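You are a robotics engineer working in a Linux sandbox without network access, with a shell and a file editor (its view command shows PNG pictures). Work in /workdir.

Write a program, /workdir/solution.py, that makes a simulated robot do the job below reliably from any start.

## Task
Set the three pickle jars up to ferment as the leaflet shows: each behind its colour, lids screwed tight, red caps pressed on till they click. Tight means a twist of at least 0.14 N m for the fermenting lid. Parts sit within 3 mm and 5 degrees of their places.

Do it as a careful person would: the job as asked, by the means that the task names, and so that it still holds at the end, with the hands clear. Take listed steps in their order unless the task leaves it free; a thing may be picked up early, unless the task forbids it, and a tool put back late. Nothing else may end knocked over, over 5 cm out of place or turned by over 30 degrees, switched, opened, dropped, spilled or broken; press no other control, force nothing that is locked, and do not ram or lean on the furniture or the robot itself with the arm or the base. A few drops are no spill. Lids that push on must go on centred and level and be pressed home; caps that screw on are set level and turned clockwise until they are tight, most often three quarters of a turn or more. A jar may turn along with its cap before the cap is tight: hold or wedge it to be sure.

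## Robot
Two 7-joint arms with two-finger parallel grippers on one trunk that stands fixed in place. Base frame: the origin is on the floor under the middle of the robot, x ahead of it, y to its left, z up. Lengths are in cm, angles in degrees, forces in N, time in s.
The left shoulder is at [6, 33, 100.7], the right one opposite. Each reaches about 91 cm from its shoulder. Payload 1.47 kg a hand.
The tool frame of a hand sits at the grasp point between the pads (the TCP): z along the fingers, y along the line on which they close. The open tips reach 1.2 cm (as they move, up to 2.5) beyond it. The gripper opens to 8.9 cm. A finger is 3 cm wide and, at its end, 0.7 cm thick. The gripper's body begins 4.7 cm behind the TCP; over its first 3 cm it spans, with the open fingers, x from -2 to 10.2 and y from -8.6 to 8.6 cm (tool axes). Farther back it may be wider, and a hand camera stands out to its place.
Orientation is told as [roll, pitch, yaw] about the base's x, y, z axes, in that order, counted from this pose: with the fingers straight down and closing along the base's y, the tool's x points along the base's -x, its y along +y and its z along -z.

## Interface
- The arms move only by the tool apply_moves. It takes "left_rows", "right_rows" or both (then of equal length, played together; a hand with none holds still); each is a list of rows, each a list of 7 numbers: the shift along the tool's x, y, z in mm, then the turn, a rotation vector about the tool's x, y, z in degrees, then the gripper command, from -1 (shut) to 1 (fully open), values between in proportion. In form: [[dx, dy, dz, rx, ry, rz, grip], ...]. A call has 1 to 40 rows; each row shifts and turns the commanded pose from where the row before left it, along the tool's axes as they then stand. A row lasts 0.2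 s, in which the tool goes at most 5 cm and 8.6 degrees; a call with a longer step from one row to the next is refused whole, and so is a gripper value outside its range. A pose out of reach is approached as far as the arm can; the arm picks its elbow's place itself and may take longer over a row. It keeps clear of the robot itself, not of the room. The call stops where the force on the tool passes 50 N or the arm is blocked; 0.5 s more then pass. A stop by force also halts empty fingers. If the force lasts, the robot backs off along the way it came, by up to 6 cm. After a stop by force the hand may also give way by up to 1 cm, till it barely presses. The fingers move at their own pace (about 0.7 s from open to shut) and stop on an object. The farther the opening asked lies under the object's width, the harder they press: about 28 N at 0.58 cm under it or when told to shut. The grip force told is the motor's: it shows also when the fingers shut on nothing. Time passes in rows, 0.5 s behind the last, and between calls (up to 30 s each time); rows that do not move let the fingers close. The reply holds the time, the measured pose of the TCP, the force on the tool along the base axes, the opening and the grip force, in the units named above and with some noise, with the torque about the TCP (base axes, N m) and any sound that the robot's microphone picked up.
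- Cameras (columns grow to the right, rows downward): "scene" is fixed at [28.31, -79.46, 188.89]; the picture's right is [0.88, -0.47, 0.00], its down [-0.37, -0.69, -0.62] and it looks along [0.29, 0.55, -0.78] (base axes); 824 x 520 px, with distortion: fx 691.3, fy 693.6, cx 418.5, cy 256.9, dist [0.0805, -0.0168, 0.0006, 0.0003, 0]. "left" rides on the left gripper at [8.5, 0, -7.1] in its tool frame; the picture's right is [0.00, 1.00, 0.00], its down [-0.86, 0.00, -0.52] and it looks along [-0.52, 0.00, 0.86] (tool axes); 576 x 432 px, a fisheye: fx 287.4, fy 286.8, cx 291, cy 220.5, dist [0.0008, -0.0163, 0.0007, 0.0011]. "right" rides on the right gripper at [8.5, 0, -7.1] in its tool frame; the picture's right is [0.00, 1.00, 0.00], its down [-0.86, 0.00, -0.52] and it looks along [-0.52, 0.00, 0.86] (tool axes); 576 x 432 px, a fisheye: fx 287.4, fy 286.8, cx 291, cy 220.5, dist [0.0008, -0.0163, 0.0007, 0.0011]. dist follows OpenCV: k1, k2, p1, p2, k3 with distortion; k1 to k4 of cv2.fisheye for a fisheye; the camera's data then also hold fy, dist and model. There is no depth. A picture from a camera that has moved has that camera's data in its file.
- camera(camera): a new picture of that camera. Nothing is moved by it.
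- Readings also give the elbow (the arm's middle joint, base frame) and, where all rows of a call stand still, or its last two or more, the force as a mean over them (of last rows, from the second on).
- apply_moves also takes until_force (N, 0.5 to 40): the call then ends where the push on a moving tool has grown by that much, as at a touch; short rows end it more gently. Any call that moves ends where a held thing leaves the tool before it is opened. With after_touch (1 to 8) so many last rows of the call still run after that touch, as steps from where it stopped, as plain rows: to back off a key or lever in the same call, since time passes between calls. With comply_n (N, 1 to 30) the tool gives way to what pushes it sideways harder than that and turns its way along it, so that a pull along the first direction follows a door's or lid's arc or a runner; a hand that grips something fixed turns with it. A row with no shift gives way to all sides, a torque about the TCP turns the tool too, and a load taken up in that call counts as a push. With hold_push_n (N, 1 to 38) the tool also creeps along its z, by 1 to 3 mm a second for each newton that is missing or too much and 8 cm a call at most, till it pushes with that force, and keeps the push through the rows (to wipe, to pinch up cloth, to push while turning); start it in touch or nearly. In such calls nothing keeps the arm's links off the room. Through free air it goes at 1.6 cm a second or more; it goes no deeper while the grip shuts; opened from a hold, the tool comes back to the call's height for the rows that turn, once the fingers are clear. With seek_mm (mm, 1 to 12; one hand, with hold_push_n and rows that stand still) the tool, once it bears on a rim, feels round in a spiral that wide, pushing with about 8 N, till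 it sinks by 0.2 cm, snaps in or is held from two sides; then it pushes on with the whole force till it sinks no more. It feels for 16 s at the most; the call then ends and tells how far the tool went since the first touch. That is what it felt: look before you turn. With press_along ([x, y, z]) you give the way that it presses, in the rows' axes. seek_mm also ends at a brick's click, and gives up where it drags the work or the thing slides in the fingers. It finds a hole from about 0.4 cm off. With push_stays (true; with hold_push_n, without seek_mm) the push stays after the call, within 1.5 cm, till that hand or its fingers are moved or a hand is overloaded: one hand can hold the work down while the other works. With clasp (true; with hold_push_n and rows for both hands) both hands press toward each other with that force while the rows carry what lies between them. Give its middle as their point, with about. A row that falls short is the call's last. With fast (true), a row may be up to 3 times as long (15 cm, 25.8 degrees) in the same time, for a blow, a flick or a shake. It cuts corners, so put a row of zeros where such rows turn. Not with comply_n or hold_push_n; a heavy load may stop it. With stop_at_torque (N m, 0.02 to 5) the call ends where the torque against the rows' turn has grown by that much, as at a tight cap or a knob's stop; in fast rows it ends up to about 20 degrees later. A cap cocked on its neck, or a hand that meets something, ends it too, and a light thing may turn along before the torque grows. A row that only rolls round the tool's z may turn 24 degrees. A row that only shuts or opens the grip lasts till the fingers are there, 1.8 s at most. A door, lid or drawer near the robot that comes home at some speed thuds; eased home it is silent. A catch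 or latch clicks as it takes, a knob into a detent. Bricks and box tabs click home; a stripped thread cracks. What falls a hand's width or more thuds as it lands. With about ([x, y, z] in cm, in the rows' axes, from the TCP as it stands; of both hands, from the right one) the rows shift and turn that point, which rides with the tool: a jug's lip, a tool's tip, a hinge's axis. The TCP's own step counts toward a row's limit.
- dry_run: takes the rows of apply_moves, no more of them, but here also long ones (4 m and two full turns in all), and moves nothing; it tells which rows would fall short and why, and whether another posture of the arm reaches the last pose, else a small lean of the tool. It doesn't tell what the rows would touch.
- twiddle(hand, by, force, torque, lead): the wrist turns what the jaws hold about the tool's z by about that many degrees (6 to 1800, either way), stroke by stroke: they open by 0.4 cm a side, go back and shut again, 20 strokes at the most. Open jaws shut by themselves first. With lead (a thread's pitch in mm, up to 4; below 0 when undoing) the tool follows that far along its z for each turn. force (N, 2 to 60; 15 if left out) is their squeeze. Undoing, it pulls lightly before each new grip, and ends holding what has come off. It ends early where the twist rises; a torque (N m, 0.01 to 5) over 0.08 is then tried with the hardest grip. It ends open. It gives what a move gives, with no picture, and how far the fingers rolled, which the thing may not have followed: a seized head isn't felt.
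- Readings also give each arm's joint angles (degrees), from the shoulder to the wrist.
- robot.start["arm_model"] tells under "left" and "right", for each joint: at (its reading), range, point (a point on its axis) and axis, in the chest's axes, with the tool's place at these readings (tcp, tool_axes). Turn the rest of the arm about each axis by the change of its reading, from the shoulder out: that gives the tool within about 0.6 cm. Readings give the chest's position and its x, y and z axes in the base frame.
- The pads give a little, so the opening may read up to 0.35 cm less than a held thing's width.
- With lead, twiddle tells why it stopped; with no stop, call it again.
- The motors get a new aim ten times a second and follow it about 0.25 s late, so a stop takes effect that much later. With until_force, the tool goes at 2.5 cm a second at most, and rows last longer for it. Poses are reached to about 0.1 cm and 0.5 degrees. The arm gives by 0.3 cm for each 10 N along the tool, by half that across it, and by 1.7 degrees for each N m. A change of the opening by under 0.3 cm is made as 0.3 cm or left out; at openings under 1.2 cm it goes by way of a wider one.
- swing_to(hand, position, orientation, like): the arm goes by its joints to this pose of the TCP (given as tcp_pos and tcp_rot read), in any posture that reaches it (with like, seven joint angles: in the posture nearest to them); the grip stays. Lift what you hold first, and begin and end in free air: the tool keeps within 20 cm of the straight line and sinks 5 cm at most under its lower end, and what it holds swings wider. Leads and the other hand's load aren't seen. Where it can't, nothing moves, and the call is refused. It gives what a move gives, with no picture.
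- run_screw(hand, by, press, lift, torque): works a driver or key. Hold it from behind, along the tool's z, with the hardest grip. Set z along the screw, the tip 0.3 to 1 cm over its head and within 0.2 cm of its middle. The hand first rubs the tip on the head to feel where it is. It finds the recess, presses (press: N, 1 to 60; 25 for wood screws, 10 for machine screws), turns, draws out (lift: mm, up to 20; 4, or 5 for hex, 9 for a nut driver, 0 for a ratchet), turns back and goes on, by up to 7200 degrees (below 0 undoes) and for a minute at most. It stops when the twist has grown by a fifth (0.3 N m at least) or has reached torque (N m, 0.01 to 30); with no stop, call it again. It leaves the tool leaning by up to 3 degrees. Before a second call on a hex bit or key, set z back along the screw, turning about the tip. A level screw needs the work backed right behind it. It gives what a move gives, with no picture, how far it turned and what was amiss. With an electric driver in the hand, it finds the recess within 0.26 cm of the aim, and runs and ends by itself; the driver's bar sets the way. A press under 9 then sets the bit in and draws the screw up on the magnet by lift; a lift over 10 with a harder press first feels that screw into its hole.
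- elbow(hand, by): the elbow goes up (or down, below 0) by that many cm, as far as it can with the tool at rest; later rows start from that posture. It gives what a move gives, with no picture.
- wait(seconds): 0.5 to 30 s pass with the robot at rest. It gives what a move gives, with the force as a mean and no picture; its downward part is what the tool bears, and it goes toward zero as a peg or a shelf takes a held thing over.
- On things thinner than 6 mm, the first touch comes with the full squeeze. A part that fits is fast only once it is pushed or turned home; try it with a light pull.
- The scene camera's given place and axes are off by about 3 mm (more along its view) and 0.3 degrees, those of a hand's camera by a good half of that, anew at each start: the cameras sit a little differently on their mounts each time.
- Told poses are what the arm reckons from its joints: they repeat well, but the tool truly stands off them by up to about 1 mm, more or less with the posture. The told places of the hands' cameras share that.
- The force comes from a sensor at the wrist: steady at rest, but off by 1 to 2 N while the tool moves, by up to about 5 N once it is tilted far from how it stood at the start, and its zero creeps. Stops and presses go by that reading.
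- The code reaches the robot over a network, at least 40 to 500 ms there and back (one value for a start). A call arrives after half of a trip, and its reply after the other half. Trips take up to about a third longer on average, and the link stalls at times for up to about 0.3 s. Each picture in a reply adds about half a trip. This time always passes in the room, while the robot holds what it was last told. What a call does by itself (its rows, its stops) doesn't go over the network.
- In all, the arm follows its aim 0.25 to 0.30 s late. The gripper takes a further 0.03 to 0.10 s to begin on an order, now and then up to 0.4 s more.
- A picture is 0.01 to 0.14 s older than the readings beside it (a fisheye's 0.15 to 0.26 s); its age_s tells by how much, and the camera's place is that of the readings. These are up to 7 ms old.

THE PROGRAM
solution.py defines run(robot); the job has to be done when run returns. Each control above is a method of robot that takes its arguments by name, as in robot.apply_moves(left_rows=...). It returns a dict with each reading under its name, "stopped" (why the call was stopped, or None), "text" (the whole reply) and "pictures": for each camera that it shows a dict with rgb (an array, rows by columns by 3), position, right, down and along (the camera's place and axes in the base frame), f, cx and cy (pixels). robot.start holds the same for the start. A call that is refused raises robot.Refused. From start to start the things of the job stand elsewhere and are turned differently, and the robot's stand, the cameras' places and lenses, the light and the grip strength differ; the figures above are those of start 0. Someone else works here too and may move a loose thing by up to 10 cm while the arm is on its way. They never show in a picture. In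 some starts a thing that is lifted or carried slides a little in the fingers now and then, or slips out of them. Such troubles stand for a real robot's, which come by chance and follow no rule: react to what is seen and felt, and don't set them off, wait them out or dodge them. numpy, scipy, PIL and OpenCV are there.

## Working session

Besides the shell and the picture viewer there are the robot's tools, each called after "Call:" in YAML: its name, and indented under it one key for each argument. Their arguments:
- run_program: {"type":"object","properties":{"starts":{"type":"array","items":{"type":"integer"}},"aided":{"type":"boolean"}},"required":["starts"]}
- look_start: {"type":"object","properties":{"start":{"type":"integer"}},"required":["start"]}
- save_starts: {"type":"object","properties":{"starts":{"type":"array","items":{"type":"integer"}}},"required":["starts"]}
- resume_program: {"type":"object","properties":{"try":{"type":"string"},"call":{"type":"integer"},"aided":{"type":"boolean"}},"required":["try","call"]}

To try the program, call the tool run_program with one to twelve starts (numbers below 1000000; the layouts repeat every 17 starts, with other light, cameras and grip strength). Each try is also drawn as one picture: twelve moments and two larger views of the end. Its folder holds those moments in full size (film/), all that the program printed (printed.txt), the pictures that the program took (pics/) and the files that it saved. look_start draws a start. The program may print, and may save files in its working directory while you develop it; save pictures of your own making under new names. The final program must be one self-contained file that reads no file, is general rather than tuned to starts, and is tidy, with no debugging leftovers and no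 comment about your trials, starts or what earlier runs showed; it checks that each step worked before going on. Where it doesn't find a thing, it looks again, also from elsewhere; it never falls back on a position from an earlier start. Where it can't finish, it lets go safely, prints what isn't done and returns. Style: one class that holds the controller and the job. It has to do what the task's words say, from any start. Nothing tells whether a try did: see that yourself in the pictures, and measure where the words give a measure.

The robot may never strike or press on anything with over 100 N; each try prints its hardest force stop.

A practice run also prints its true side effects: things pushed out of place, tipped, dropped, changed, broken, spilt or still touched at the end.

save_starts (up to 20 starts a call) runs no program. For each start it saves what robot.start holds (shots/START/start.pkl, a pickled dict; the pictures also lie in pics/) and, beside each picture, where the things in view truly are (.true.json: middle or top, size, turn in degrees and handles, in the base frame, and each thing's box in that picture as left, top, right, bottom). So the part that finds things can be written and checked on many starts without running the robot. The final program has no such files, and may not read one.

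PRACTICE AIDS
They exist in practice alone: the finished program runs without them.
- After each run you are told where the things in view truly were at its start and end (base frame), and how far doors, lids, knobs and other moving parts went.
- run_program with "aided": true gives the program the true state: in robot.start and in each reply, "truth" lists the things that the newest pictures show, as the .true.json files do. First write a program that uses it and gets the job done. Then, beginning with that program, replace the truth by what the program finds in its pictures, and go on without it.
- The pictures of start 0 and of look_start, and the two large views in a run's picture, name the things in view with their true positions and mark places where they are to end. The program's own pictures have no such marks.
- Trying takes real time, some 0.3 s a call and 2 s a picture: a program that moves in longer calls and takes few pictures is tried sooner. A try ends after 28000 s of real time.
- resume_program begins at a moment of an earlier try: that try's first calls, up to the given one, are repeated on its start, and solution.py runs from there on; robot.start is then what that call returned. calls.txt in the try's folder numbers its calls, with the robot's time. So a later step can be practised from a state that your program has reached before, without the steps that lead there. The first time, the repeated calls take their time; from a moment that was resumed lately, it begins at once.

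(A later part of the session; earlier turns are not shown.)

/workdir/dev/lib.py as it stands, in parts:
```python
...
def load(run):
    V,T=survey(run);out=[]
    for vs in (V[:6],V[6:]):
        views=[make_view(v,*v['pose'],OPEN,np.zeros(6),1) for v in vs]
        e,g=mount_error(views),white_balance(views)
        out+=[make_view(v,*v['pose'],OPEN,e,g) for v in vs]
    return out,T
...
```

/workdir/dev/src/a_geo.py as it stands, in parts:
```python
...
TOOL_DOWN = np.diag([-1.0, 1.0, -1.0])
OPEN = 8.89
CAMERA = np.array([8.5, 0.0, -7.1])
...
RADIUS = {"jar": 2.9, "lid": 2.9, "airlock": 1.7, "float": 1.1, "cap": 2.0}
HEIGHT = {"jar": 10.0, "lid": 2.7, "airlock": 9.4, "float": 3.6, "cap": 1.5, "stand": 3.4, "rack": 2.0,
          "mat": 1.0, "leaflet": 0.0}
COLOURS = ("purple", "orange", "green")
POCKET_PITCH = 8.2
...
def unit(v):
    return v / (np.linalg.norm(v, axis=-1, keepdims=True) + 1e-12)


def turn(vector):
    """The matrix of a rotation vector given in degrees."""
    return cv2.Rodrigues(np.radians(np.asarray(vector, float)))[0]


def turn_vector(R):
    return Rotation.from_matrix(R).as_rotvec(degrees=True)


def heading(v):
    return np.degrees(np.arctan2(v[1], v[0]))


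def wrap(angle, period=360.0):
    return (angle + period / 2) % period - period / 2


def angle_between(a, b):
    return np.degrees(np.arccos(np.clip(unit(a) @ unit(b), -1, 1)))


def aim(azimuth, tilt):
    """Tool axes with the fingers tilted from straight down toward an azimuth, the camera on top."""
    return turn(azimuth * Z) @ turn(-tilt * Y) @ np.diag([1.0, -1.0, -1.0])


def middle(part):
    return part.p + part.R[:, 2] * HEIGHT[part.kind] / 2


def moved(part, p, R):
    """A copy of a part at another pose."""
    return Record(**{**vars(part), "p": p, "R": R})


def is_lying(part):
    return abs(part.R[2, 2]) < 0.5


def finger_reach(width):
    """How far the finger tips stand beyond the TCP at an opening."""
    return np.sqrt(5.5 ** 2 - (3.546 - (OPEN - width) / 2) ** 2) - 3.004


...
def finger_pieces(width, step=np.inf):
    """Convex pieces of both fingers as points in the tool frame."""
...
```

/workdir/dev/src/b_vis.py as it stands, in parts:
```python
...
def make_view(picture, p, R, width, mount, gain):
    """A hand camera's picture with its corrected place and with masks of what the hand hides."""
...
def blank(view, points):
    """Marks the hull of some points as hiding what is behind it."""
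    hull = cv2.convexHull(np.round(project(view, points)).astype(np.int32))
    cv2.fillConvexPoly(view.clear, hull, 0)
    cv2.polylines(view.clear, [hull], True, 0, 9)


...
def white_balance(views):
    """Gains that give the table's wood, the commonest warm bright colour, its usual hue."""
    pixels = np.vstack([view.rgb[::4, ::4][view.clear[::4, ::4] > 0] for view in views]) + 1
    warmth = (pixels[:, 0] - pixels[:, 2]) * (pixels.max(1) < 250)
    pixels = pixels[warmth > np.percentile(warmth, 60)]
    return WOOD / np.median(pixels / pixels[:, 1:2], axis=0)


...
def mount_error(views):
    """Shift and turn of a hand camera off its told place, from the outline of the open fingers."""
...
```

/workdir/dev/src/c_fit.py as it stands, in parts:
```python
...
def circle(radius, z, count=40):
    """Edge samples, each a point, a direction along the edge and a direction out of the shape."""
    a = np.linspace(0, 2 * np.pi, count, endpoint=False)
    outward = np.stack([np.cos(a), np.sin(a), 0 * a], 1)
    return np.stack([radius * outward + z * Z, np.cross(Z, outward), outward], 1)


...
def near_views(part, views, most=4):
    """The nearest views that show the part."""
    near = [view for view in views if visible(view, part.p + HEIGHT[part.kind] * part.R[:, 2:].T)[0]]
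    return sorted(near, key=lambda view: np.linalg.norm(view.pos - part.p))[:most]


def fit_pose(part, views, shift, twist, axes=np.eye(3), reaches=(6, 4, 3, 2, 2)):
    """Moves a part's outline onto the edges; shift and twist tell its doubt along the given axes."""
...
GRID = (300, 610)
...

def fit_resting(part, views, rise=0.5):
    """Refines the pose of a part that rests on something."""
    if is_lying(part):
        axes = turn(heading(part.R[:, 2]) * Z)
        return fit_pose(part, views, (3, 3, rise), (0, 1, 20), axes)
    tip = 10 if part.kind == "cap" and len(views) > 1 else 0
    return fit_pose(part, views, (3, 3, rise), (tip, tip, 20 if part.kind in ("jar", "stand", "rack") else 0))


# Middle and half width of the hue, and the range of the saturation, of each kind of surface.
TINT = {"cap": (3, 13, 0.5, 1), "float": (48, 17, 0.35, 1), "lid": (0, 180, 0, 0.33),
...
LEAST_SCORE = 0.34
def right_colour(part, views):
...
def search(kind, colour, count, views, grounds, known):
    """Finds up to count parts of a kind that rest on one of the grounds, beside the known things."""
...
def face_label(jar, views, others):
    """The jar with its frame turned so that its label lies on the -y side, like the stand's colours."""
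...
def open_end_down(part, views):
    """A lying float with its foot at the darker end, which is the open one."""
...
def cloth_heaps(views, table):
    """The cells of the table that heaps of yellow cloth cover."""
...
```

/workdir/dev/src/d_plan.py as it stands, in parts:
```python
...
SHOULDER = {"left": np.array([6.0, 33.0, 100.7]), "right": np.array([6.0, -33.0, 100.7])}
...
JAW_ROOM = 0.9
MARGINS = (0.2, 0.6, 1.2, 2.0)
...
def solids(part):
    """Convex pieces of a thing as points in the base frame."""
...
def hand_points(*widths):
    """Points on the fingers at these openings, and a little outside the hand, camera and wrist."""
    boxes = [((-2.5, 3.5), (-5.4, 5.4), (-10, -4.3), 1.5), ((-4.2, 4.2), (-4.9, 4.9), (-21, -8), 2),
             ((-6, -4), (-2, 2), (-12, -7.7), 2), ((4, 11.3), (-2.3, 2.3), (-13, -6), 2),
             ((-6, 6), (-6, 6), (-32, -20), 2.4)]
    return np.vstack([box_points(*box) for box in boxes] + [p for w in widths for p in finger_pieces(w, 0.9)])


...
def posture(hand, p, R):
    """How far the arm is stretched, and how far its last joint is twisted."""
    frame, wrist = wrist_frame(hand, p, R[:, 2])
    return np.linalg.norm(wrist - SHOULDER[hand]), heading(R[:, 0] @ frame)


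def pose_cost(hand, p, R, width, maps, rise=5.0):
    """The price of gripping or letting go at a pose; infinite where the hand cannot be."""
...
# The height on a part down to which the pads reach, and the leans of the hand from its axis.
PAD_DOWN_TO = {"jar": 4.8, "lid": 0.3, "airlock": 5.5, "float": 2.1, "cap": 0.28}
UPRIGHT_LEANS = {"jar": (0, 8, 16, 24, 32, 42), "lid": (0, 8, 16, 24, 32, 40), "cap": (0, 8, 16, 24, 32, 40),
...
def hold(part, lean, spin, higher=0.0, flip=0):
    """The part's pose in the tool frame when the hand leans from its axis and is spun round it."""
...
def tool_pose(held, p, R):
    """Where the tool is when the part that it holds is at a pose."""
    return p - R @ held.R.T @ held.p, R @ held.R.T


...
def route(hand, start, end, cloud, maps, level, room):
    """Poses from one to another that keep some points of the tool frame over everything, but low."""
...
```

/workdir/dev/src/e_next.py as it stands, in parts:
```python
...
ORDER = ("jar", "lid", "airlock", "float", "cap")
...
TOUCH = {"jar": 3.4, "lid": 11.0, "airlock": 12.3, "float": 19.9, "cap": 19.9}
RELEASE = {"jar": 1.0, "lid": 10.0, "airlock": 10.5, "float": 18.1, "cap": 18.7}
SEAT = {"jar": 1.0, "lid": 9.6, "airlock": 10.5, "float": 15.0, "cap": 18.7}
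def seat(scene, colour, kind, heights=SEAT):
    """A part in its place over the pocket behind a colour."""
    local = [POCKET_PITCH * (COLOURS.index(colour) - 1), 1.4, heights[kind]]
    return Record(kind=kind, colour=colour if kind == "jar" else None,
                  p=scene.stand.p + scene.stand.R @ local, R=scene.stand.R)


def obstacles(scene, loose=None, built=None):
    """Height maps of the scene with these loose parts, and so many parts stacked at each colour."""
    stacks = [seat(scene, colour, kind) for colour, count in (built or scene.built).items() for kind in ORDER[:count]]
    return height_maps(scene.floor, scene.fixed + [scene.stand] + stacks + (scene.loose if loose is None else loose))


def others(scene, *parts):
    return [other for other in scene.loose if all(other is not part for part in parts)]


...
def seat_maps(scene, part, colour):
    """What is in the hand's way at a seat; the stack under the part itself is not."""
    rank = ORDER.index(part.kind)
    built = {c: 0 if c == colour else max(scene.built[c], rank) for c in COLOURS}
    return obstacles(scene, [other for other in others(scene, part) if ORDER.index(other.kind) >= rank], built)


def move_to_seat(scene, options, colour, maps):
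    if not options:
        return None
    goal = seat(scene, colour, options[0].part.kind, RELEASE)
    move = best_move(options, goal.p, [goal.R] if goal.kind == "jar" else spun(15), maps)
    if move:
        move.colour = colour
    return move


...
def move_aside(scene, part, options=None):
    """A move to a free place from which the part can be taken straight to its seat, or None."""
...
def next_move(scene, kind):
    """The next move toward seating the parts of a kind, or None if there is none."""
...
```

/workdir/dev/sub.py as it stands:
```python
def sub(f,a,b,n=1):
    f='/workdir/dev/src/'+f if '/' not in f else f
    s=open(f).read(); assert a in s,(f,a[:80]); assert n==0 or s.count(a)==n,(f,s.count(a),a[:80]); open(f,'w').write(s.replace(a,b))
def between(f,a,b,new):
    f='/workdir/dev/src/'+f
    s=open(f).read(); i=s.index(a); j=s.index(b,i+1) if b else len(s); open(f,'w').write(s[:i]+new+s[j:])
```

```bash
cd /workdir && python3 - <<'E'
import sys; sys.path.insert(0,'dev')
from sub import *
sub('d_plan.py','"jar": 4.8','"jar": 5.4')
sub('e_next.py','''            if move:
                del part.settled''','''            if move and move.cost + 2 < late:
                del part.settled''')
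sub('c_fit.py','''def fit_resting(part, views, rise=0.5):
    """Refines the pose of a part that rests on something."""
    if is_lying(part):
        axes = turn(heading(part.R[:, 2]) * Z)
        return fit_pose(part, views, (3, 3, rise), (0, 1, 20), axes)
    tip = 10 if part.kind == "cap" and len(views) > 1 else 0
    return fit_pose(part, views, (3, 3, rise), (tip, tip, 20 if part.kind in ("jar", "stand", "rack") else 0))
''','''def fit_resting(part, views, rise=0.5):
    """Refines the pose of a part that rests on something; rise is the doubt about its height."""
    if is_lying(part):
        return fit_pose(part, views, (3, 3, rise), (0, rise, 20), turn(heading(part.R[:, 2]) * Z))
    if part.kind == "cap" and len(views) > 2:
        tipped = fit_pose(part, views, (3, 3, rise), (15, 15, 0))
        if angle_between(tipped.R[:, 2], Z) > 10:
            return tipped
    return fit_pose(part, views, (3, 3, rise), (0, 0, 0 if part.kind in ROUND else 20))
''')
sub('a_geo.py','COLOURS = ','ROUND = ("lid", "airlock", "float", "cap")\nCOLOURS = ')
E
cat > dev/src/f_job.py <<'E'

# ---------------------------------------------------------------- the controller and the job

TABLE_HEIGHT = 74.0
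SIDE = {"left": 1, "right": -1}
EASY_POSTURE = [0.0, -5.0, 0.0, 110.0, 0.0, 55.0, 0.0]
# Rows of places from which the cameras look at the table: x and the hand's tilt.
SURVEYS = (((82, 20), (58, 25)), ((90, 32), (68, 18), (50, 35)), ((76, 10), (62, 40)))
TIGHT = 0.2
STILL = [0.0] * 6


class Fermenter:
    """Finds the parts with the hand cameras and stacks them on the stand, kind by kind."""

    def __init__(self, robot):
        self.robot, self.reply = robot, robot.start
        self.aims = {hand: self.pose(hand) for hand in SIDE}
        self.opening = dict.fromkeys(SIDE, OPEN)
        self.mount, self.gain = {}, {}
        self.parked = set()
        self.scene = None
        self.grip = None
        self.finished = set()
        self.heard = ""

    # ------------------------------------------------------------ readings and plain moves

    def pose(self, hand):
        R = Rotation.from_euler("xyz", self.reply[hand + "_tcp_rot"], degrees=True).as_matrix()
        return np.array(self.reply[hand + "_tcp_pos"]), R @ TOOL_DOWN

    def force(self, hand):
        return np.array(self.reply[hand + "_contact_force"])

    def rows_through(self, hand, poses, speed, spin):
        (p, R), rows = self.aims[hand], []
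        for next_p, next_R in poses:
            turning = turn_vector(R.T @ next_R)
            count = int(max(np.linalg.norm(next_p - p) / speed, np.linalg.norm(turning) / spin)) + 1
            for _ in range(count):
                rows.append([*(10 * (next_p - p) @ R / count), *(turning / count)])
                R = R @ turn(turning / count)
            p = next_p
        return rows

    def play(self, hand, rows, **options):
        """Sends rows to one arm and tells why they were cut short, if they were."""
        grip = float(np.clip(2 * self.opening[hand] / OPEN - 1, -1, 1))
        rows = [[float(value) for value in row] + [grip] for row in rows]
        for first in range(0, len(rows), 40):
            self.reply = self.robot.apply_moves(**{hand + "_rows": rows[first:first + 40]}, **options)
            self.heard += str(self.reply.get("heard", ""))
            if self.reply["stopped"]:
                break
        return self.reply["stopped"]

    def move(self, hand, poses, speed=2.5, spin=8.0, settle=0, **options):
        """Moves through poses, at most so many cm and degrees in a row."""
        self.parked.discard(hand)
        stopped = self.play(hand, self.rows_through(hand, poses, speed, spin) + [STILL] * settle, **options)
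        self.aims[hand] = self.pose(hand) if stopped else poses[-1]
        return stopped

    def shift(self, hand, by, **options):
        p, R = self.aims[hand]
        return self.move(hand, [(p + by, R)], **options)

    def jaws(self, hand, opening):
        self.opening[hand] = min(opening, OPEN)
        self.play(hand, [STILL])
        return self.reply[hand + "_width"]

    def travel(self, hand, p, R):
        """Goes to a pose in free air, keeping the hand and its load over everything on the way."""
        for other in set(SIDE) - {hand} - self.parked:
            self.park(other)
        self.fly(hand, p, R)

    def fly(self, hand, p, R):
        cloud, loaded = hand_points(round(self.reply[hand + "_width"], 1)), self.grip and self.grip.hand == hand
        if loaded:
            cloud = np.vstack([cloud, *solids(self.grip.held)])
        maps = obstacles(self.scene) if self.scene else np.full((*GRID, len(MARGINS)), TABLE_HEIGHT + 15)
        poses = route(hand, self.aims[hand], (p, R), cloud, maps, *((2, 0.9) if loaded else (3, 1.4)))
        stopped = self.move(hand, poses[:1] + poses[::2] + poses[-2:], settle=1)
        if stopped:
            raise RuntimeError(f"the {hand} hand was stopped on its way: {stopped}")
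        reached = self.pose(hand)
        if np.linalg.norm(reached[0] - p) > 0.12 or np.linalg.norm(turn_vector(reached[1].T @ R)) > 0.5:
            if any("out of reach" in key for key in self.reply):
                raise RuntimeError(f"the {hand} hand fell short of its goal")
            self.aims[hand] = reached
            self.move(hand, [(p, R)], settle=1)

    def swing_to_rest(self, hand):
        """Brings an arm that is high up to its resting place, in an easy posture."""
        p, R = np.array([48.0, 48.0 * SIDE[hand], 106.0]), aim(20 * SIDE[hand], 10)
        angles = Rotation.from_matrix(R @ TOOL_DOWN).as_euler("xyz", degrees=True)
        self.reply = self.robot.swing_to(hand=hand, position=p.tolist(), orientation=angles.tolist(),
                                         like=[20.0 * SIDE[hand]] + EASY_POSTURE[1:])
        self.aims[hand] = self.pose(hand)
        self.parked.add(hand)

    def park(self, hand):
        self.fly(hand, np.array([48.0, 48.0 * SIDE[hand], 106.0]), aim(20 * SIDE[hand], 10))
        self.swing_to_rest(hand)

    # ------------------------------------------------------------ looking

    def snapshot(self, hand):
        picture = self.robot.camera(camera=hand)["pictures"][hand]
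        return picture, *self.pose(hand), self.reply[hand + "_width"]

    def look(self, hand):
        return make_view(*self.snapshot(hand), self.mount[hand], self.gain[hand])

    def sweep(self, rows):
        """Pictures of the whole table; the first sweep also calibrates the cameras."""
        views = []
        height = 110.0 if self.scene and max(self.scene.built.values()) > 2 else 106.0
        for hand, columns in (("right", [-40, -22, -4]), ("left", [50, 32, 14])):
            shots = []
            for x, tilt in rows:
                for y in columns:
                    self.travel(hand, np.array([x, y, height]) - aim(0, tilt) @ CAMERA, aim(0, tilt))
                    if self.opening[hand] < OPEN:
                        self.jaws(hand, OPEN)
                    shots.append(self.snapshot(hand))
                columns.reverse()
            if hand not in self.mount:
                raw = [make_view(*shot, np.zeros(6), 1.0) for shot in shots]
                self.mount[hand], self.gain[hand] = mount_error(raw), white_balance(raw)
            views += [make_view(*shot, self.mount[hand], self.gain[hand]) for shot in shots]
        return views

    def survey(self):
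        """Finds everything anew, looking from more places for as long as something is missing."""
        views = []
        for rows in SURVEYS:
            views += self.sweep(rows)
            scene = read_scene(views, self.scene.built if self.scene else dict.fromkeys(COLOURS, 0))
            if scene:
                self.scene = scene
                found = len(scene.loose) + sum(scene.built.values())
                doubts = rows is SURVEYS[0] and not all(getattr(part, "sure", True) for part in scene.loose)
                if found == len(ORDER) * len(COLOURS) and not doubts:
                    return
        if not self.scene:
            raise RuntimeError("the stand is not to be seen")

    def confirm(self, part, views):
        """Measures a loose part where it was last seen."""
        seen = fit_resting(part, views, rise=0.03)
        if seen.score < LEAST_SCORE or not right_colour(seen, views[-1:]):
            raise RuntimeError(f"the {part.kind} is not where it was")
        part.p, part.R = seen.p, seen.R

    def look_with_load(self):
        """Measures how the held part sits in the fingers, and gives the view of what lies beyond it."""
        hand, held = self.grip.hand, self.grip.held
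        if self.reply[hand + "_width"] < 2 * RADIUS[held.kind] - 0.55:
            raise RuntimeError(f"the {held.kind} has left the fingers")
        view = self.look(hand)
        self.grip.held = held = fit_held(held, view)
        view.load = held
        for piece in solids(held):
            blank(view, view.p + piece @ view.R.T)
        return view

    def held_foot(self):
        p, R = self.pose(self.grip.hand)
        return p + R @ self.grip.held.p

    # ------------------------------------------------------------ taking and setting down

    def pick(self, grasp):
        hand, part, width = grasp.hand, grasp.part, 2 * RADIUS[grasp.part.kind]
        p, R = tool_pose(grasp.held, part.p, part.R)
        rise = np.vstack(solids(part))[:, 2].max() + 1.5 - (p + hand_points(width) @ R.T)[:, 2].min()
        self.travel(hand, p + min(rise, 7.0) * Z, R)
        self.jaws(hand, width + JAW_ROOM)
        views = [self.look(hand)]
        self.confirm(part, views)
        p, R = tool_pose(grasp.held, part.p, part.R)
        if self.move(hand, [(p + (min(rise, 7.0) - 1) * Z, R), (p, R)], speed=0.5, settle=1, until_force=6):
            raise RuntimeError(f"something is in the way of the fingers at the {part.kind}")
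        self.confirm(part, [self.look(hand)])
        if abs(self.jaws(hand, width - 0.9) - width + 0.1) > 0.4:
            raise RuntimeError(f"the fingers did not close on the {part.kind}")
        p, R = self.pose(hand)
        held = moved(part, (part.p - p) @ R * [1, 0, 1], grasp.held.R)
        self.grip = Record(hand=hand, part=part, held=held, cost=0.0)
        self.scene.loose = others(self.scene, part)

    def carry(self, p, R):
        self.travel(self.grip.hand, *tool_pose(self.grip.held, p, R))

    def lower(self, z, force):
        """Lowers the held part to a height or till it bears; tells how far over that height it is."""
        self.shift(self.grip.hand, (z - self.held_foot()[2]) * Z, speed=0.2, until_force=force)
        return self.held_foot()[2] - z

    def let_go(self):
        """Opens the fingers and lifts them off the part."""
        hand, held = self.grip.hand, self.grip.held
        p, R = self.pose(hand)
        part = moved(held, p + R @ held.p, R @ held.R)
        self.grip = None
        width = self.jaws(hand, 2 * RADIUS[part.kind] + JAW_ROOM)
        tips = p + np.vstack(finger_pieces(width)) @ R.T
        self.shift(hand, (np.vstack(solids(part))[:, 2].max() + 1.5 - tips[:, 2].min()) * Z, speed=1.0, settle=1)
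        return part

    def set_down(self, move):
        """Puts the held part on a free place."""
        self.carry(move.p + 1.5 * Z, move.R)
        self.look_with_load()
        self.carry(move.p + 1.0 * Z, move.R)
        if self.lower(move.p[2] - 0.25, 2.0) > 0.7:
            raise RuntimeError("something is in the way at the free place")
        part = self.let_go()
        part.settled = True
        self.scene.loose.append(moved(part, np.r_[part.p[:2], move.p[2]], move.R))

    # ------------------------------------------------------------ seating the parts

    def measure_top(self, colour, views):
        """The uppermost part at a colour, or the stand if its pocket is empty, as the views show it."""
        count = self.scene.built[colour]
        top = seat(self.scene, colour, ORDER[count - 1 - (count == 4)]) if count else self.scene.stand
        seen = fit_widely(top, views)
        if seen.score < LEAST_SCORE:
            raise RuntimeError(f"the {top.kind} is not where it was")
        if count:
            return seen
        self.scene.stand = seen
        return seat(self.scene, colour, "jar")

    def line_up(self, move):
        """Brings the held part just over its seat, going by what the hand's camera shows of both."""
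        kind, views = self.grip.held.kind, []
        over = seat(self.scene, move.colour, kind, TOUCH).p + Z
        R = tool_pose(self.grip.held, over, move.R)[1]
        for offset in (1.5 * Z - 3.5 * unit(np.cross(Z, R[:, 1])), 0 * Z):
            self.carry(over + offset, move.R)
            views.append(self.look_with_load())
            below = self.measure_top(move.colour, views)
            over[:2] = below.p[:2]
            if kind == "jar":
                move.R = below.R
        hand = self.grip.hand
        self.aims[hand] = self.pose(hand)
        self.move(hand, [tool_pose(self.grip.held, over - 0.5 * Z, move.R)], speed=0.3)

    def insert(self, move):
        """Lowers the held part into its seat, feeling for it if the part bears on a rim."""
        hand, kind = self.grip.hand, self.grip.held.kind
        for _ in range(3):
            self.line_up(move)
            goal = seat(self.scene, move.colour, kind, RELEASE).p[2]
            beyond = 0.0 if kind == "float" else 0.3
            if self.lower(goal - beyond, 3.0) > beyond + 0.35:
                down = -Z @ self.aims[hand][1]
                self.play(hand, [STILL] * 10, hold_push_n=8, seek_mm=4, press_along=down.tolist())
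                self.aims[hand] = self.pose(hand)
            if self.held_foot()[2] < goal + 0.35:
                return
            self.shift(hand, 2 * Z, speed=0.5)
        raise RuntimeError(f"the {kind} does not go into its seat")

    def press(self, hand, most, click=False):
        """Pushes straight down, by steps, up to a force or a click, and then eases off."""
        self.play(hand, [STILL] * 2)
        (start, R), rest, self.heard = self.pose(hand), self.force(hand), ""
        for _ in range(14):
            push = (self.force(hand) - rest)[2]
            p = self.pose(hand)[0]
            if push > most - 1 or (click and self.clicked()) or p[2] < start[2] - 1.0:
                break
            if self.shift(hand, (start - p) * [1, 1, 0] - min(0.45, (most - push) / 12) * Z, speed=0.25, settle=2):
                break
        self.move(hand, [(start, R)], speed=0.5)
        return self.clicked()

    def clicked(self):
        return "snap" in self.heard or "click" in self.heard

    def seat_part(self, move):
        hand, kind = self.grip.hand, self.grip.held.kind
        self.insert(move)
        if kind == "airlock":
            self.press(hand, 15)
        if kind == "cap" and self.press(hand, 26, click=True):
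            self.finished.add((move.colour, "cap"))
        self.let_go()
        self.scene.built[move.colour] += 1
        seen = fit_widely(seat(self.scene, move.colour, kind, RELEASE if kind == "lid" else SEAT), [self.look(hand)])
        if seen.score < LEAST_SCORE:
            raise RuntimeError(f"the {kind} does not show in its seat")

    def twist(self, hand, axis):
        """The torque on the hand about the upright line through a point."""
        lever = (self.pose(hand)[0] - axis) / 100
        return self.reply[hand + "_ft_torque"][2] + np.cross(lever, self.force(hand))[2]

    def tighten(self, colour):
        """Screws a lid down in strokes till the twist shows that it is tight."""
        lid = seat(self.scene, colour, "lid", RELEASE)
        stroke = best_stroke(self.scene, colour, set(SIDE) - self.parked)
        hand, width = stroke.hand, 2 * RADIUS["lid"]

        def at(spin, rise=0.0):
            return tool_pose(stroke.held, lid.p + rise * Z, turn(spin * Z))

        self.travel(hand, *at(stroke.spins[0], 4.0))
        self.jaws(hand, width + JAW_ROOM)
        lid = fit_widely(lid, [self.look(hand)])
        if lid.score < LEAST_SCORE:
            raise RuntimeError("the lid is not on its jar")
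        turned = 0.0
        while turned < 1100:
            if self.move(hand, [at(stroke.spins[0])], speed=0.5, settle=1, until_force=6):
                raise RuntimeError("something is in the way of the fingers at the lid")
            lid = fit_resting(lid, [self.look(hand)], rise=0.05)
            self.move(hand, [at(stroke.spins[0])], settle=3)
            rest = self.twist(hand, lid.p)
            if abs(self.jaws(hand, width - 0.9) - width + 0.1) > 0.4:
                raise RuntimeError("the fingers did not close on the lid")
            path = [at(spin, -0.1 - 0.4 * (stroke.spins[0] - spin) / 360) for spin in stroke.spins]
            stopped = self.move(hand, path, spin=5.1, stop_at_torque=TIGHT)
            if stopped:
                self.play(hand, [STILL] * 4)
                print("twist", self.twist(hand, lid.p) - rest)
            self.jaws(hand, width + JAW_ROOM)
            if stopped:
                self.finished.add((colour, "lid"))
                self.shift(hand, 4 * Z)
                return
            turned += stroke.spins[0] - stroke.spins[-1]
            self.move(hand, [at(spin) for spin in stroke.spins[::-1]])
        raise RuntimeError("the lid does not get tight")

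    def press_cap(self, colour):
        """Presses a cap home with the tips of the shut fingers."""
        cap = seat(self.scene, colour, "cap")
        hand, tip, R = best_press(self.scene, colour)
        self.travel(hand, cap.p + (HEIGHT["cap"] + 3) * Z - tip, R)
        self.jaws(hand, OPEN)
        cap = fit_widely(cap, [self.look(hand)])
        if cap.score < LEAST_SCORE:
            raise RuntimeError("the cap is not on its airlock")
        self.jaws(hand, 0.0)
        top = cap.p + HEIGHT["cap"] * Z - tip
        self.move(hand, [(top + Z, R), (top - 0.5 * Z, R)], speed=0.3, until_force=3)
        clicked = self.press(hand, 40, click=True)
        self.shift(hand, 3 * Z)
        if not clicked:
            raise RuntimeError("the cap did not click")
        self.finished.add((colour, "cap"))

    # ------------------------------------------------------------ the job

    def undone(self):
        """What is left to do, in the leaflet's order: a colour, a kind and whether it is in place."""
        return [(colour, kind, self.scene.built[colour] > rank) for rank, kind in enumerate(ORDER)
                for colour in COLOURS if self.scene.built[colour] <= rank
                or (kind in ("lid", "cap") and (colour, kind) not in self.finished)]

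    def step(self):
        tasks = self.undone()
        kind = tasks[0][1]
        for colour, other, in_place in tasks:
            if other == kind and in_place:
                return self.tighten(colour) if kind == "lid" else self.press_cap(colour)
        move = next_move(self.scene, kind)
        if not move:
            raise RuntimeError(f"there is no way to bring a {kind} to its seat")
        self.pick(move.grasp)
        return self.seat_part(move) if move.colour else self.set_down(move)

    def free_hands(self):
        """Sets down what is still held and lifts the hands clear."""
        if self.grip:
            hand, held = self.grip.hand, self.grip.held
            if self.jaws(hand, self.opening[hand]) > 2 * RADIUS[held.kind] - 0.55:
                self.set_down(move_anywhere(self.scene, self.grip))
            self.grip = None
        for hand in set(SIDE) - self.parked:
            self.jaws(hand, self.reply[hand + "_width"] + JAW_ROOM)
            self.shift(hand, 4 * Z, speed=1.0)
            self.park(hand)

    def run(self):
        for hand in SIDE:
            self.swing_to_rest(hand)
        for _ in range(TRIES):
            try:
                self.free_hands()
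                self.survey()
                while self.undone():
                    self.step()
                break
            except (RuntimeError, self.robot.Refused) as trouble:
                print("Starting over from a new look:", trouble)
        self.free_hands()
        for colour, kind, in_place in self.undone():
            print(f"Not done: the {kind} at {colour} is not", "fast." if in_place else "in place.")


TRIES = 3


def run(robot):
    Fermenter(robot).run()
E
cat >> dev/src/c_fit.py <<'E'

def fit_widely(part, views):
    """Fits an upright part whose height is known and whose place may be a little off."""
    best = fit_resting(part, views, rise=0.05)
    for offset in circle(0.7, 0.0, 6)[:, 0]:
        if best.score < 0.5:
            trial = fit_resting(moved(part, part.p + offset, part.R), views, rise=0.05)
            best = max(best, trial, key=lambda seen: seen.score)
    return best


def fit_held(held, view):
    """The pose in the tool frame of a part that may have slid or turned between the pads."""
    def fit(slide, pitch, doubt, twist):
        pads = (finger_reach(view.width) - 1.5) * Z
        p, R = pads + slide + turn(pitch * Y) @ (held.p - pads), turn(pitch * Y) @ held.R
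        return fit_pose(moved(held, view.p + view.R @ p, view.R @ R), [view], (doubt, 0.05, doubt),
                        (0, twist, 0), view.R)

    steady = best = fit(0 * Z, 0, 0.1, 0)
    free = fit(0 * Z, 0, 0.5, 5)
    if free.score > steady.score + 0.06:
        best = free
    if best.score < 0.45:
        starts = product((-0.6, 0, 0.6), (0, 0.6, 1.2), (-12, 0, 12))
        free = max((fit(x * X + z * Z, pitch, 0.5, 8) for x, z, pitch in starts), key=lambda seen: seen.score)
        if free.score > best.score + 0.1:
            best = free
    return moved(best, (best.p - view.p) @ view.R, view.R.T @ best.R)

E
cat >> dev/src/e_next.py <<'E'

def move_anywhere(scene, grip):
    """A move that rids the hand of its load."""
    move = move_aside(scene, grip.part, [grip])
    if not move:
        raise RuntimeError(f"there is no free place for the {grip.part.kind}")
    return move


def best_stroke(scene, colour, ready):
    """The hand, its lean and the longest run of clockwise spins for screwing a lid."""
    lid, strokes = seat(scene, colour, "lid"), []
    maps = seat_maps(scene, lid, colour)
    for hand, lean in product(SHOULDER, (0, 10, 20, 30)):
        held = hold(lid, lean, 0)
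        runs = [[]]
        for spin in heading(lid.p - SHOULDER[hand]) + np.arange(120, -121, -10):
            cost = pose_cost(hand, *tool_pose(held, lid.p, turn(spin * Z)), 2 * RADIUS["lid"], maps, rise=4.0)
            runs = runs[:-1] + [runs[-1] + [spin]] if cost < 8 else runs + [[]]
        spins = max(runs, key=len)
        if len(spins) > 2:
            strokes.append(Record(hand=hand, held=held, spins=spins,
                                  cost=lean / 8 + 36 / (len(spins) - 1) - (hand in ready)))
    if not strokes:
        raise RuntimeError("no hand can turn the lid")
    return min(strokes, key=lambda stroke: stroke.cost)


def best_press(scene, colour):
    """The hand, the place of its lowest finger edge from the TCP, and its axes for pressing a cap."""
    cap, presses = seat(scene, colour, "cap"), []
    maps = seat_maps(scene, cap, colour)
    for hand, lean, aside in product(SHOULDER, (8, 16, 24, 32, 40), (0, -25, 25)):
        R = aim(heading(cap.p - SHOULDER[hand]) + aside, lean)
        tip = R @ [-1.15, 0, finger_reach(0) - 0.35] - 0.35 * Z
        cost = pose_cost(hand, cap.p + HEIGHT["cap"] * Z - tip, R, 0.0, maps, rise=3.0)
        presses.append((cost + (lean / 18) ** 2, hand, tip, R))
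    return min(presses, key=lambda press: press[0])[1:]


def read_scene(views, built):
    """All that the views show: the fixtures, how far each stack has got, and the loose parts."""
    stands = search("stand", None, 1, views, [TABLE_HEIGHT], [])
    if not stands:
        return None
    table = stands[0].p[2]
    fixed = search("leaflet", None, 1, views, [table + 0.5], [])
    fixed += [moved(mat, np.r_[mat.p[:2], table], mat.R) for mat in search("mat", None, 2, views, [table], fixed)]
    fixed += search("rack", None, 1, views, [table + 1], fixed)
    scene = Record(table=table, floor=np.float32(table + 8 * cloth_heaps(views, table)), stand=stands[0],
                   fixed=fixed, loose=[], built=dict(built))
    for colour in COLOURS:
        while scene.built[colour]:
            top = seat(scene, colour, ORDER[scene.built[colour] - 1])
            if fit_resting(top, near_views(top, views, 2), rise=0.2).score > LEAST_SCORE:
                break
            scene.built[colour] -= 1
    wanted = [("jar", colour, int(scene.built[colour] == 0)) for colour in COLOURS]
    wanted += [(kind, None, sum(count <= ORDER.index(kind) for count in scene.built.values()))
               for kind in ("lid", "cap", "float", "airlock")]
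    for kind, colour, count in wanted:
        if count:
            scene.loose += search(kind, colour, count, views, [table, table + 1], stands + fixed + scene.loose)
    jars = [part for part in scene.loose if part.kind == "jar"]
    scene.loose = [face_label(part, views, jars) if part.kind == "jar" else
                   open_end_down(part, views) if part.kind == "float" and is_lying(part) else part
                   for part in scene.loose]
    return scene

E
cat > dev/src/z_debug.py <<'E'


# ================================================================ development logging
import pickle, builtins, traceback, time as _time
np.set_printoptions(precision=2, suppress=True, linewidth=200)
_S = Record(truth=[], n=0, looks=[], calls=0, quiet=0)
def _log(*a):
    with open("log.txt", "a") as f: builtins.print(*a, file=f)
def print(*a):
    _log("PRINT", *a); builtins.print(str(" ".join(map(str, a)))[-110:])
_NAME = {'cap':'dust cap','float':'airlock float','lid':'fermenting lid','airlock':'airlock','stand':'jar stand','purple':'red cabbage jar','orange':'carrot jar','green':'gherkin jar'}
def _err(part):
    C = [t for t in _S.truth if t['name'] == _NAME.get(part.colour or part.kind)]
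    s = f"{part.colour or ''}{part.kind} {middle(part)} sc {getattr(part,'score',0):.2f} tilt {angle_between(part.R[:,2],Z):.1f}"
    if not C: return s
    t = min(C, key=lambda t: np.linalg.norm(t['centre'] - middle(part)))
    return s + f" ERR {middle(part) - t['centre']} ttilt {t['tilt']}" + (f" dyaw {wrap(heading(part.R[:,0]) - t['yaw']):.1f}" if part.kind in ('jar', 'stand') else f" tyaw {t['yaw']}")
class _Robot:
    def __init__(s, r): s.r = r; s.start = r.start; s.Refused = r.Refused
    def __getattr__(s, name):
        def call(**kw):
            _S.calls += 1
            try: L = getattr(s.r, name)(**kw)
            except s.Refused as e: _log("  REFUSED", name, e); raise
            if name == 'camera':
                _S.truth = L.get('truth') or []; _S.n = _S.calls; return L
            h = kw.get('hand') or ('left' if 'left_rows' in kw else 'right')
            extra = {k[:50]: str(v)[:70] for k, v in L.items() if not k.startswith(('left_', 'right_', 'chest')) and k not in ('text', 'truth', 'pictures', 'time', 'stopped') and 'joints allow' not in k and 'stopped' not in k}
            _log(f"  .{_S.calls} t{L['time']:.0f} {name[:2]} {h[0]}{len(kw.get(h+'_rows',[]))}", *[f"{k[:5]}={v}" for k, v in kw.items() if np.isscalar(v) and k != 'hand'], np.array(L[h+'_tcp_pos']), L[h+'_tcp_rot'], 'F', L[h+'_contact_force'], 'T', L[h+'_ft_torque'], 'w', L[h+'_width'], 'q', [round(q) for q in L[h+'_joint angles']], (L['stopped'] or '')[8:100], extra or '')
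            return L
        return call
def _wrap_method(name, before=None, after=None):
    f = getattr(Fermenter, name)
    def g(self, *a, **k):
        if before: _log(name.upper(), before(self, *a, **k))
        r = f(self, *a, **k)
        if after:
            t = after(self, r, *a, **k)
            if t: _log(' ' + name, t)
        return r
    setattr(Fermenter, name, g)
def _wrap_function(name, after):
    f = globals()[name]
    def g(*a, **k):
        r = f(*a, **k); t = after(r, *a, **k)
        if t: _log(' ' + name, f'#{_S.n}', t)
        return r
    globals()[name] = g
def _keep(tag, part, views, start=None):
    _S.looks.append((tag, part, [v.n for v in views], start, _S.truth))
def _fit_resting(r, part, views, rise=0.5):
    if not _S.quiet:
        _keep('rest', r, views, part); return _err(r) + f" moved {r.p - part.p}"
def _fit_held(r, held, view, *a):
    w = moved(r, view.p + view.R @ r.p, view.R @ r.R); _keep('held', w, [view], held)
    return _err(w) + f" slid {r.p - held.p} {turn_vector(r.R @ held.R.T)[1]:.1f}"
_shots = {}
def _make_view(r, picture, p, R, width, mount, gain):
    r.n = picture['n']; _shots[r.n] = ({k: v for k, v in picture.items() if k != 'rgb'}, p, R, width, mount, gain)
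_wrap_function('fit_resting', _fit_resting); _wrap_function('fit_held', _fit_held); _wrap_function('make_view', _make_view)
_read_scene = read_scene
def read_scene(views, *a):
    _S.quiet = 1; sc = _read_scene(views, *a); _S.quiet = 0
    if sc:
        _log('SCENE', [v.n for v in views], sc.built, *[f"\n    {p.colour or ''}{p.kind} {middle(p)} {p.score:.2f} {'L' * int(is_lying(p))} {getattr(p, 'sure', '')}" for p in [sc.stand] + sc.fixed + sc.loose])
        if not any(sc.built.values()): pickle.dump(sc, open('scene.pkl', 'wb'))
    return sc
def _snap(self, r, hand): r[0]['n'] = _S.n; r[0]['hand'] = hand
_wrap_method('snapshot', after=_snap)
_wrap_method('pick', lambda s, g: f"{g.part.colour or ''}{g.part.kind} {middle(g.part)} {g.hand} lean {g.lean} cost {g.cost:.1f}")
_wrap_method('set_down', lambda s, m: f"{m.p}")
_wrap_method('line_up', lambda s, m, *a: m.colour)
_wrap_method('tighten', lambda s, c: c); _wrap_method('press_cap', lambda s, c: c); _wrap_method('press', lambda s, *a, **k: a)
_wrap_method('lower', after=lambda s, r, *a, **k: f"{r:.2f} foot {s.held_foot()}")
def run(robot):
    try: Fermenter(_Robot(robot)).run()
    except Exception: print("CRASH", traceback.format_exc())
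    pickle.dump((_shots, _S.looks), open('looks.pkl', 'wb')); _log('END cpu', _time.process_time())
E
cat > dev/build.py <<'E'
import glob,sys
fs=sorted(glob.glob('/workdir/dev/src/[a-z]_*.py'))
if 'final' in sys.argv: fs=[f for f in fs if 'z_debug' not in f]
s=''.join(open(f).read() for f in fs)
if 'final' not in sys.argv: s+=''.join('\n'+a for a in sys.argv[1:])+'\n'
compile(s,'s','exec');open('/workdir/solution.py','w').write(s);print(len(s.splitlines()),'lines')
E
python3 dev/build.py TRIES=2
```

```text
1493 lines
```

Call:
run_program:
  starts: [12,13]
  aided: true

```text
start 12: the program ran to its end; ended at 202 s after 88 calls; force stops 0; side effects: none; picture: runs/010_start12/film.png
truly, at the start (base frame, cm): jar stand middle [68.7, 6.0, 75.7], turned -93.0 degrees; red cabbage jar middle [75.0, 29.2, 80.0], turned -78.0 degrees; airlock middle [54.3, -22.8, 78.7], turned 81.0 degrees; airlock float middle [73.3, -33.4, 76.8], turned 56.0 degrees; carrot jar middle [71.1, 47.2, 80.0], turned -78.0 degrees; airlock middle [79.1, 0.0, 78.7], turned 170.0 degrees; airlock float middle [68.5, -22.0, 76.8], turned -90.0 degrees; gherkin jar middle [73.0, 38.2, 80.0], turned -78.0 degrees; airlock middle [58.0, -38.1, 78.7], turned -30.0 degrees; airlock float middle [52.4, -2.2, 75.8], turned 148.0 degrees; fermenting lid middle [59.4, 44.7, 76.3], turned -78.0 degrees; dust cap middle [61.0, -14.5, 75.7], turned -90.0 degrees; fermenting lid middle [62.3, 36.4, 76.3], turned 65.0 degrees; dust cap middle [61.0, -22.0, 75.7], turned -90.0 degrees; fermenting lid middle [63.2, 26.7, 76.3], turned -78.0 degrees; dust cap middle [61.0, -29.5, 75.7], turned -90.0 degrees
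truly, at the end (base frame, cm): jar stand middle [68.7, 6.0, 75.7], turned -93.0 degrees; red cabbage jar middle [75.0, 29.2, 80.0], turned -78.0 degrees; airlock middle [54.3, -22.8, 78.7], turned 81.0 degrees; airlock float middle [73.3, -33.4, 76.8], turned 56.0 degrees; carrot jar middle [71.1, 47.2, 80.0], turned -78.0 degrees; airlock middle [79.1, 0.0, 78.7], turned 170.0 degrees; airlock float middle [68.5, -22.0, 76.8], turned -90.0 degrees; gherkin jar middle [73.0, 38.2, 80.0], turned -78.0 degrees; airlock middle [58.0, -38.1, 78.7], turned -30.0 degrees; airlock float middle [52.4, -2.2, 75.8], turned 148.0 degrees; fermenting lid middle [59.4, 44.7, 76.3], turned -78.0 degrees; dust cap middle [61.0, -14.5, 75.7], turned -90.0 degrees; fermenting lid middle [62.3, 36.4, 76.3], turned 65.0 degrees; dust cap middle [61.0, -22.0, 75.7], turned -90.0 degrees; fermenting lid middle [63.2, 26.7, 76.3], turned -78.0 degrees; dust cap middle [61.0, -29.5, 75.7], turned -90.0 degrees
Starting over from a new look: the right hand fell short of its goal
Starting over from a new look: the right hand fell short of its goal
Not done: the jar at purple is not in place.
Not done: the jar at orange is not in place.
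Not done: the jar at green is not in place.
Not done: the lid at purple is not in place.
Not done: the lid at orange is not in place.
Not done: the lid at green is not in place.
Not done: the airlock at purple is not in place.
Not done: the airlock at orange is not in place.
Not done: the airlock at green is not in place.
Not done: the float at purple is not in place.
Not done: the float at orange is not in place.
Not done: the float at green is not in place.
Not done: the cap at purple is not in place.
Not done: the cap at orange is not in place.
Not done: the cap at green is not in place.

start 13: the program ran to its end; ended at 188 s after 76 calls; force stops 0; side effects: none; picture: runs/010_start13/film.png
truly, at the start (base frame, cm): jar stand middle [71.9, 7.7, 75.7], turned -103.0 degrees; red cabbage jar middle [74.8, 27.0, 80.0], turned -90.0 degrees; airlock middle [54.5, -5.3, 78.7], turned 11.0 degrees; airlock float middle [66.1, -11.5, 76.8], turned 86.0 degrees; carrot jar middle [74.8, 45.4, 80.0], turned -90.0 degrees; airlock middle [55.4, -28.3, 78.7], turned 4.0 degrees; airlock float middle [69.3, -24.5, 76.8], turned -93.0 degrees; gherkin jar middle [74.8, 36.2, 80.0], turned -90.0 degrees; airlock middle [51.6, -18.5, 78.7], turned 15.0 degrees; airlock float middle [73.8, -14.1, 76.8], turned -174.0 degrees; fermenting lid middle [62.8, 45.4, 76.3], turned -90.0 degrees; dust cap middle [62.1, -16.7, 75.7], turned -93.0 degrees; fermenting lid middle [62.8, 36.2, 76.3], turned -90.0 degrees; dust cap middle [61.8, -24.2, 75.7], turned -93.0 degrees; fermenting lid middle [62.8, 27.0, 76.3], turned -90.0 degrees; dust cap middle [60.0, -36.2, 75.7], turned 73.0 degrees
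truly, at the end (base frame, cm): jar stand middle [71.9, 7.7, 75.7], turned -103.0 degrees; red cabbage jar middle [74.8, 27.0, 80.0], turned -90.0 degrees; airlock middle [54.5, -5.3, 78.7], turned 11.0 degrees; airlock float middle [66.1, -11.5, 76.8], turned 86.0 degrees; carrot jar middle [74.8, 45.4, 80.0], turned -90.0 degrees; airlock middle [55.4, -28.3, 78.7], turned 4.0 degrees; airlock float middle [69.3, -24.5, 76.8], turned -93.0 degrees; gherkin jar middle [74.8, 36.2, 80.0], turned -90.0 degrees; airlock middle [51.6, -18.5, 78.7], turned 15.0 degrees; airlock float middle [73.8, -14.1, 76.8], turned -174.0 degrees; fermenting lid middle [62.8, 45.4, 76.3], turned -90.0 degrees; dust cap middle [62.1, -16.7, 75.7], turned -93.0 degrees; fermenting lid middle [62.8, 36.2, 76.3], turned -90.0 degrees; dust cap middle [61.8, -24.2, 75.7], turned -93.0 degrees; fermenting lid middle [62.8, 27.0, 76.3], turned -90.0 degrees; dust cap middle [60.0, -36.2, 75.7], turned 73.0 degrees
Starting over from a new look: the jar is not where it was
Starting over from a new look: the jar is not where it was
Not done: the jar at purple is not in place.
Not done: the jar at orange is not in place.
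Not done: the jar at green is not in place.
Not done: the lid at purple is not in place.
Not done: the lid at orange is not in place.
Not done: the lid at green is not in place.
Not done: the airlock at purple is not in place.
Not done: the airlock at orange is not in place.
Not done: the airlock at green is not in place.
Not done: the float at purple is not in place.
Not done: the float at orange is not in place.
Not done: the float at green is not in place.
Not done: the cap at purple is not in place.
Not done: the cap at orange is not in place.
Not done: the cap at green is not in place.
```

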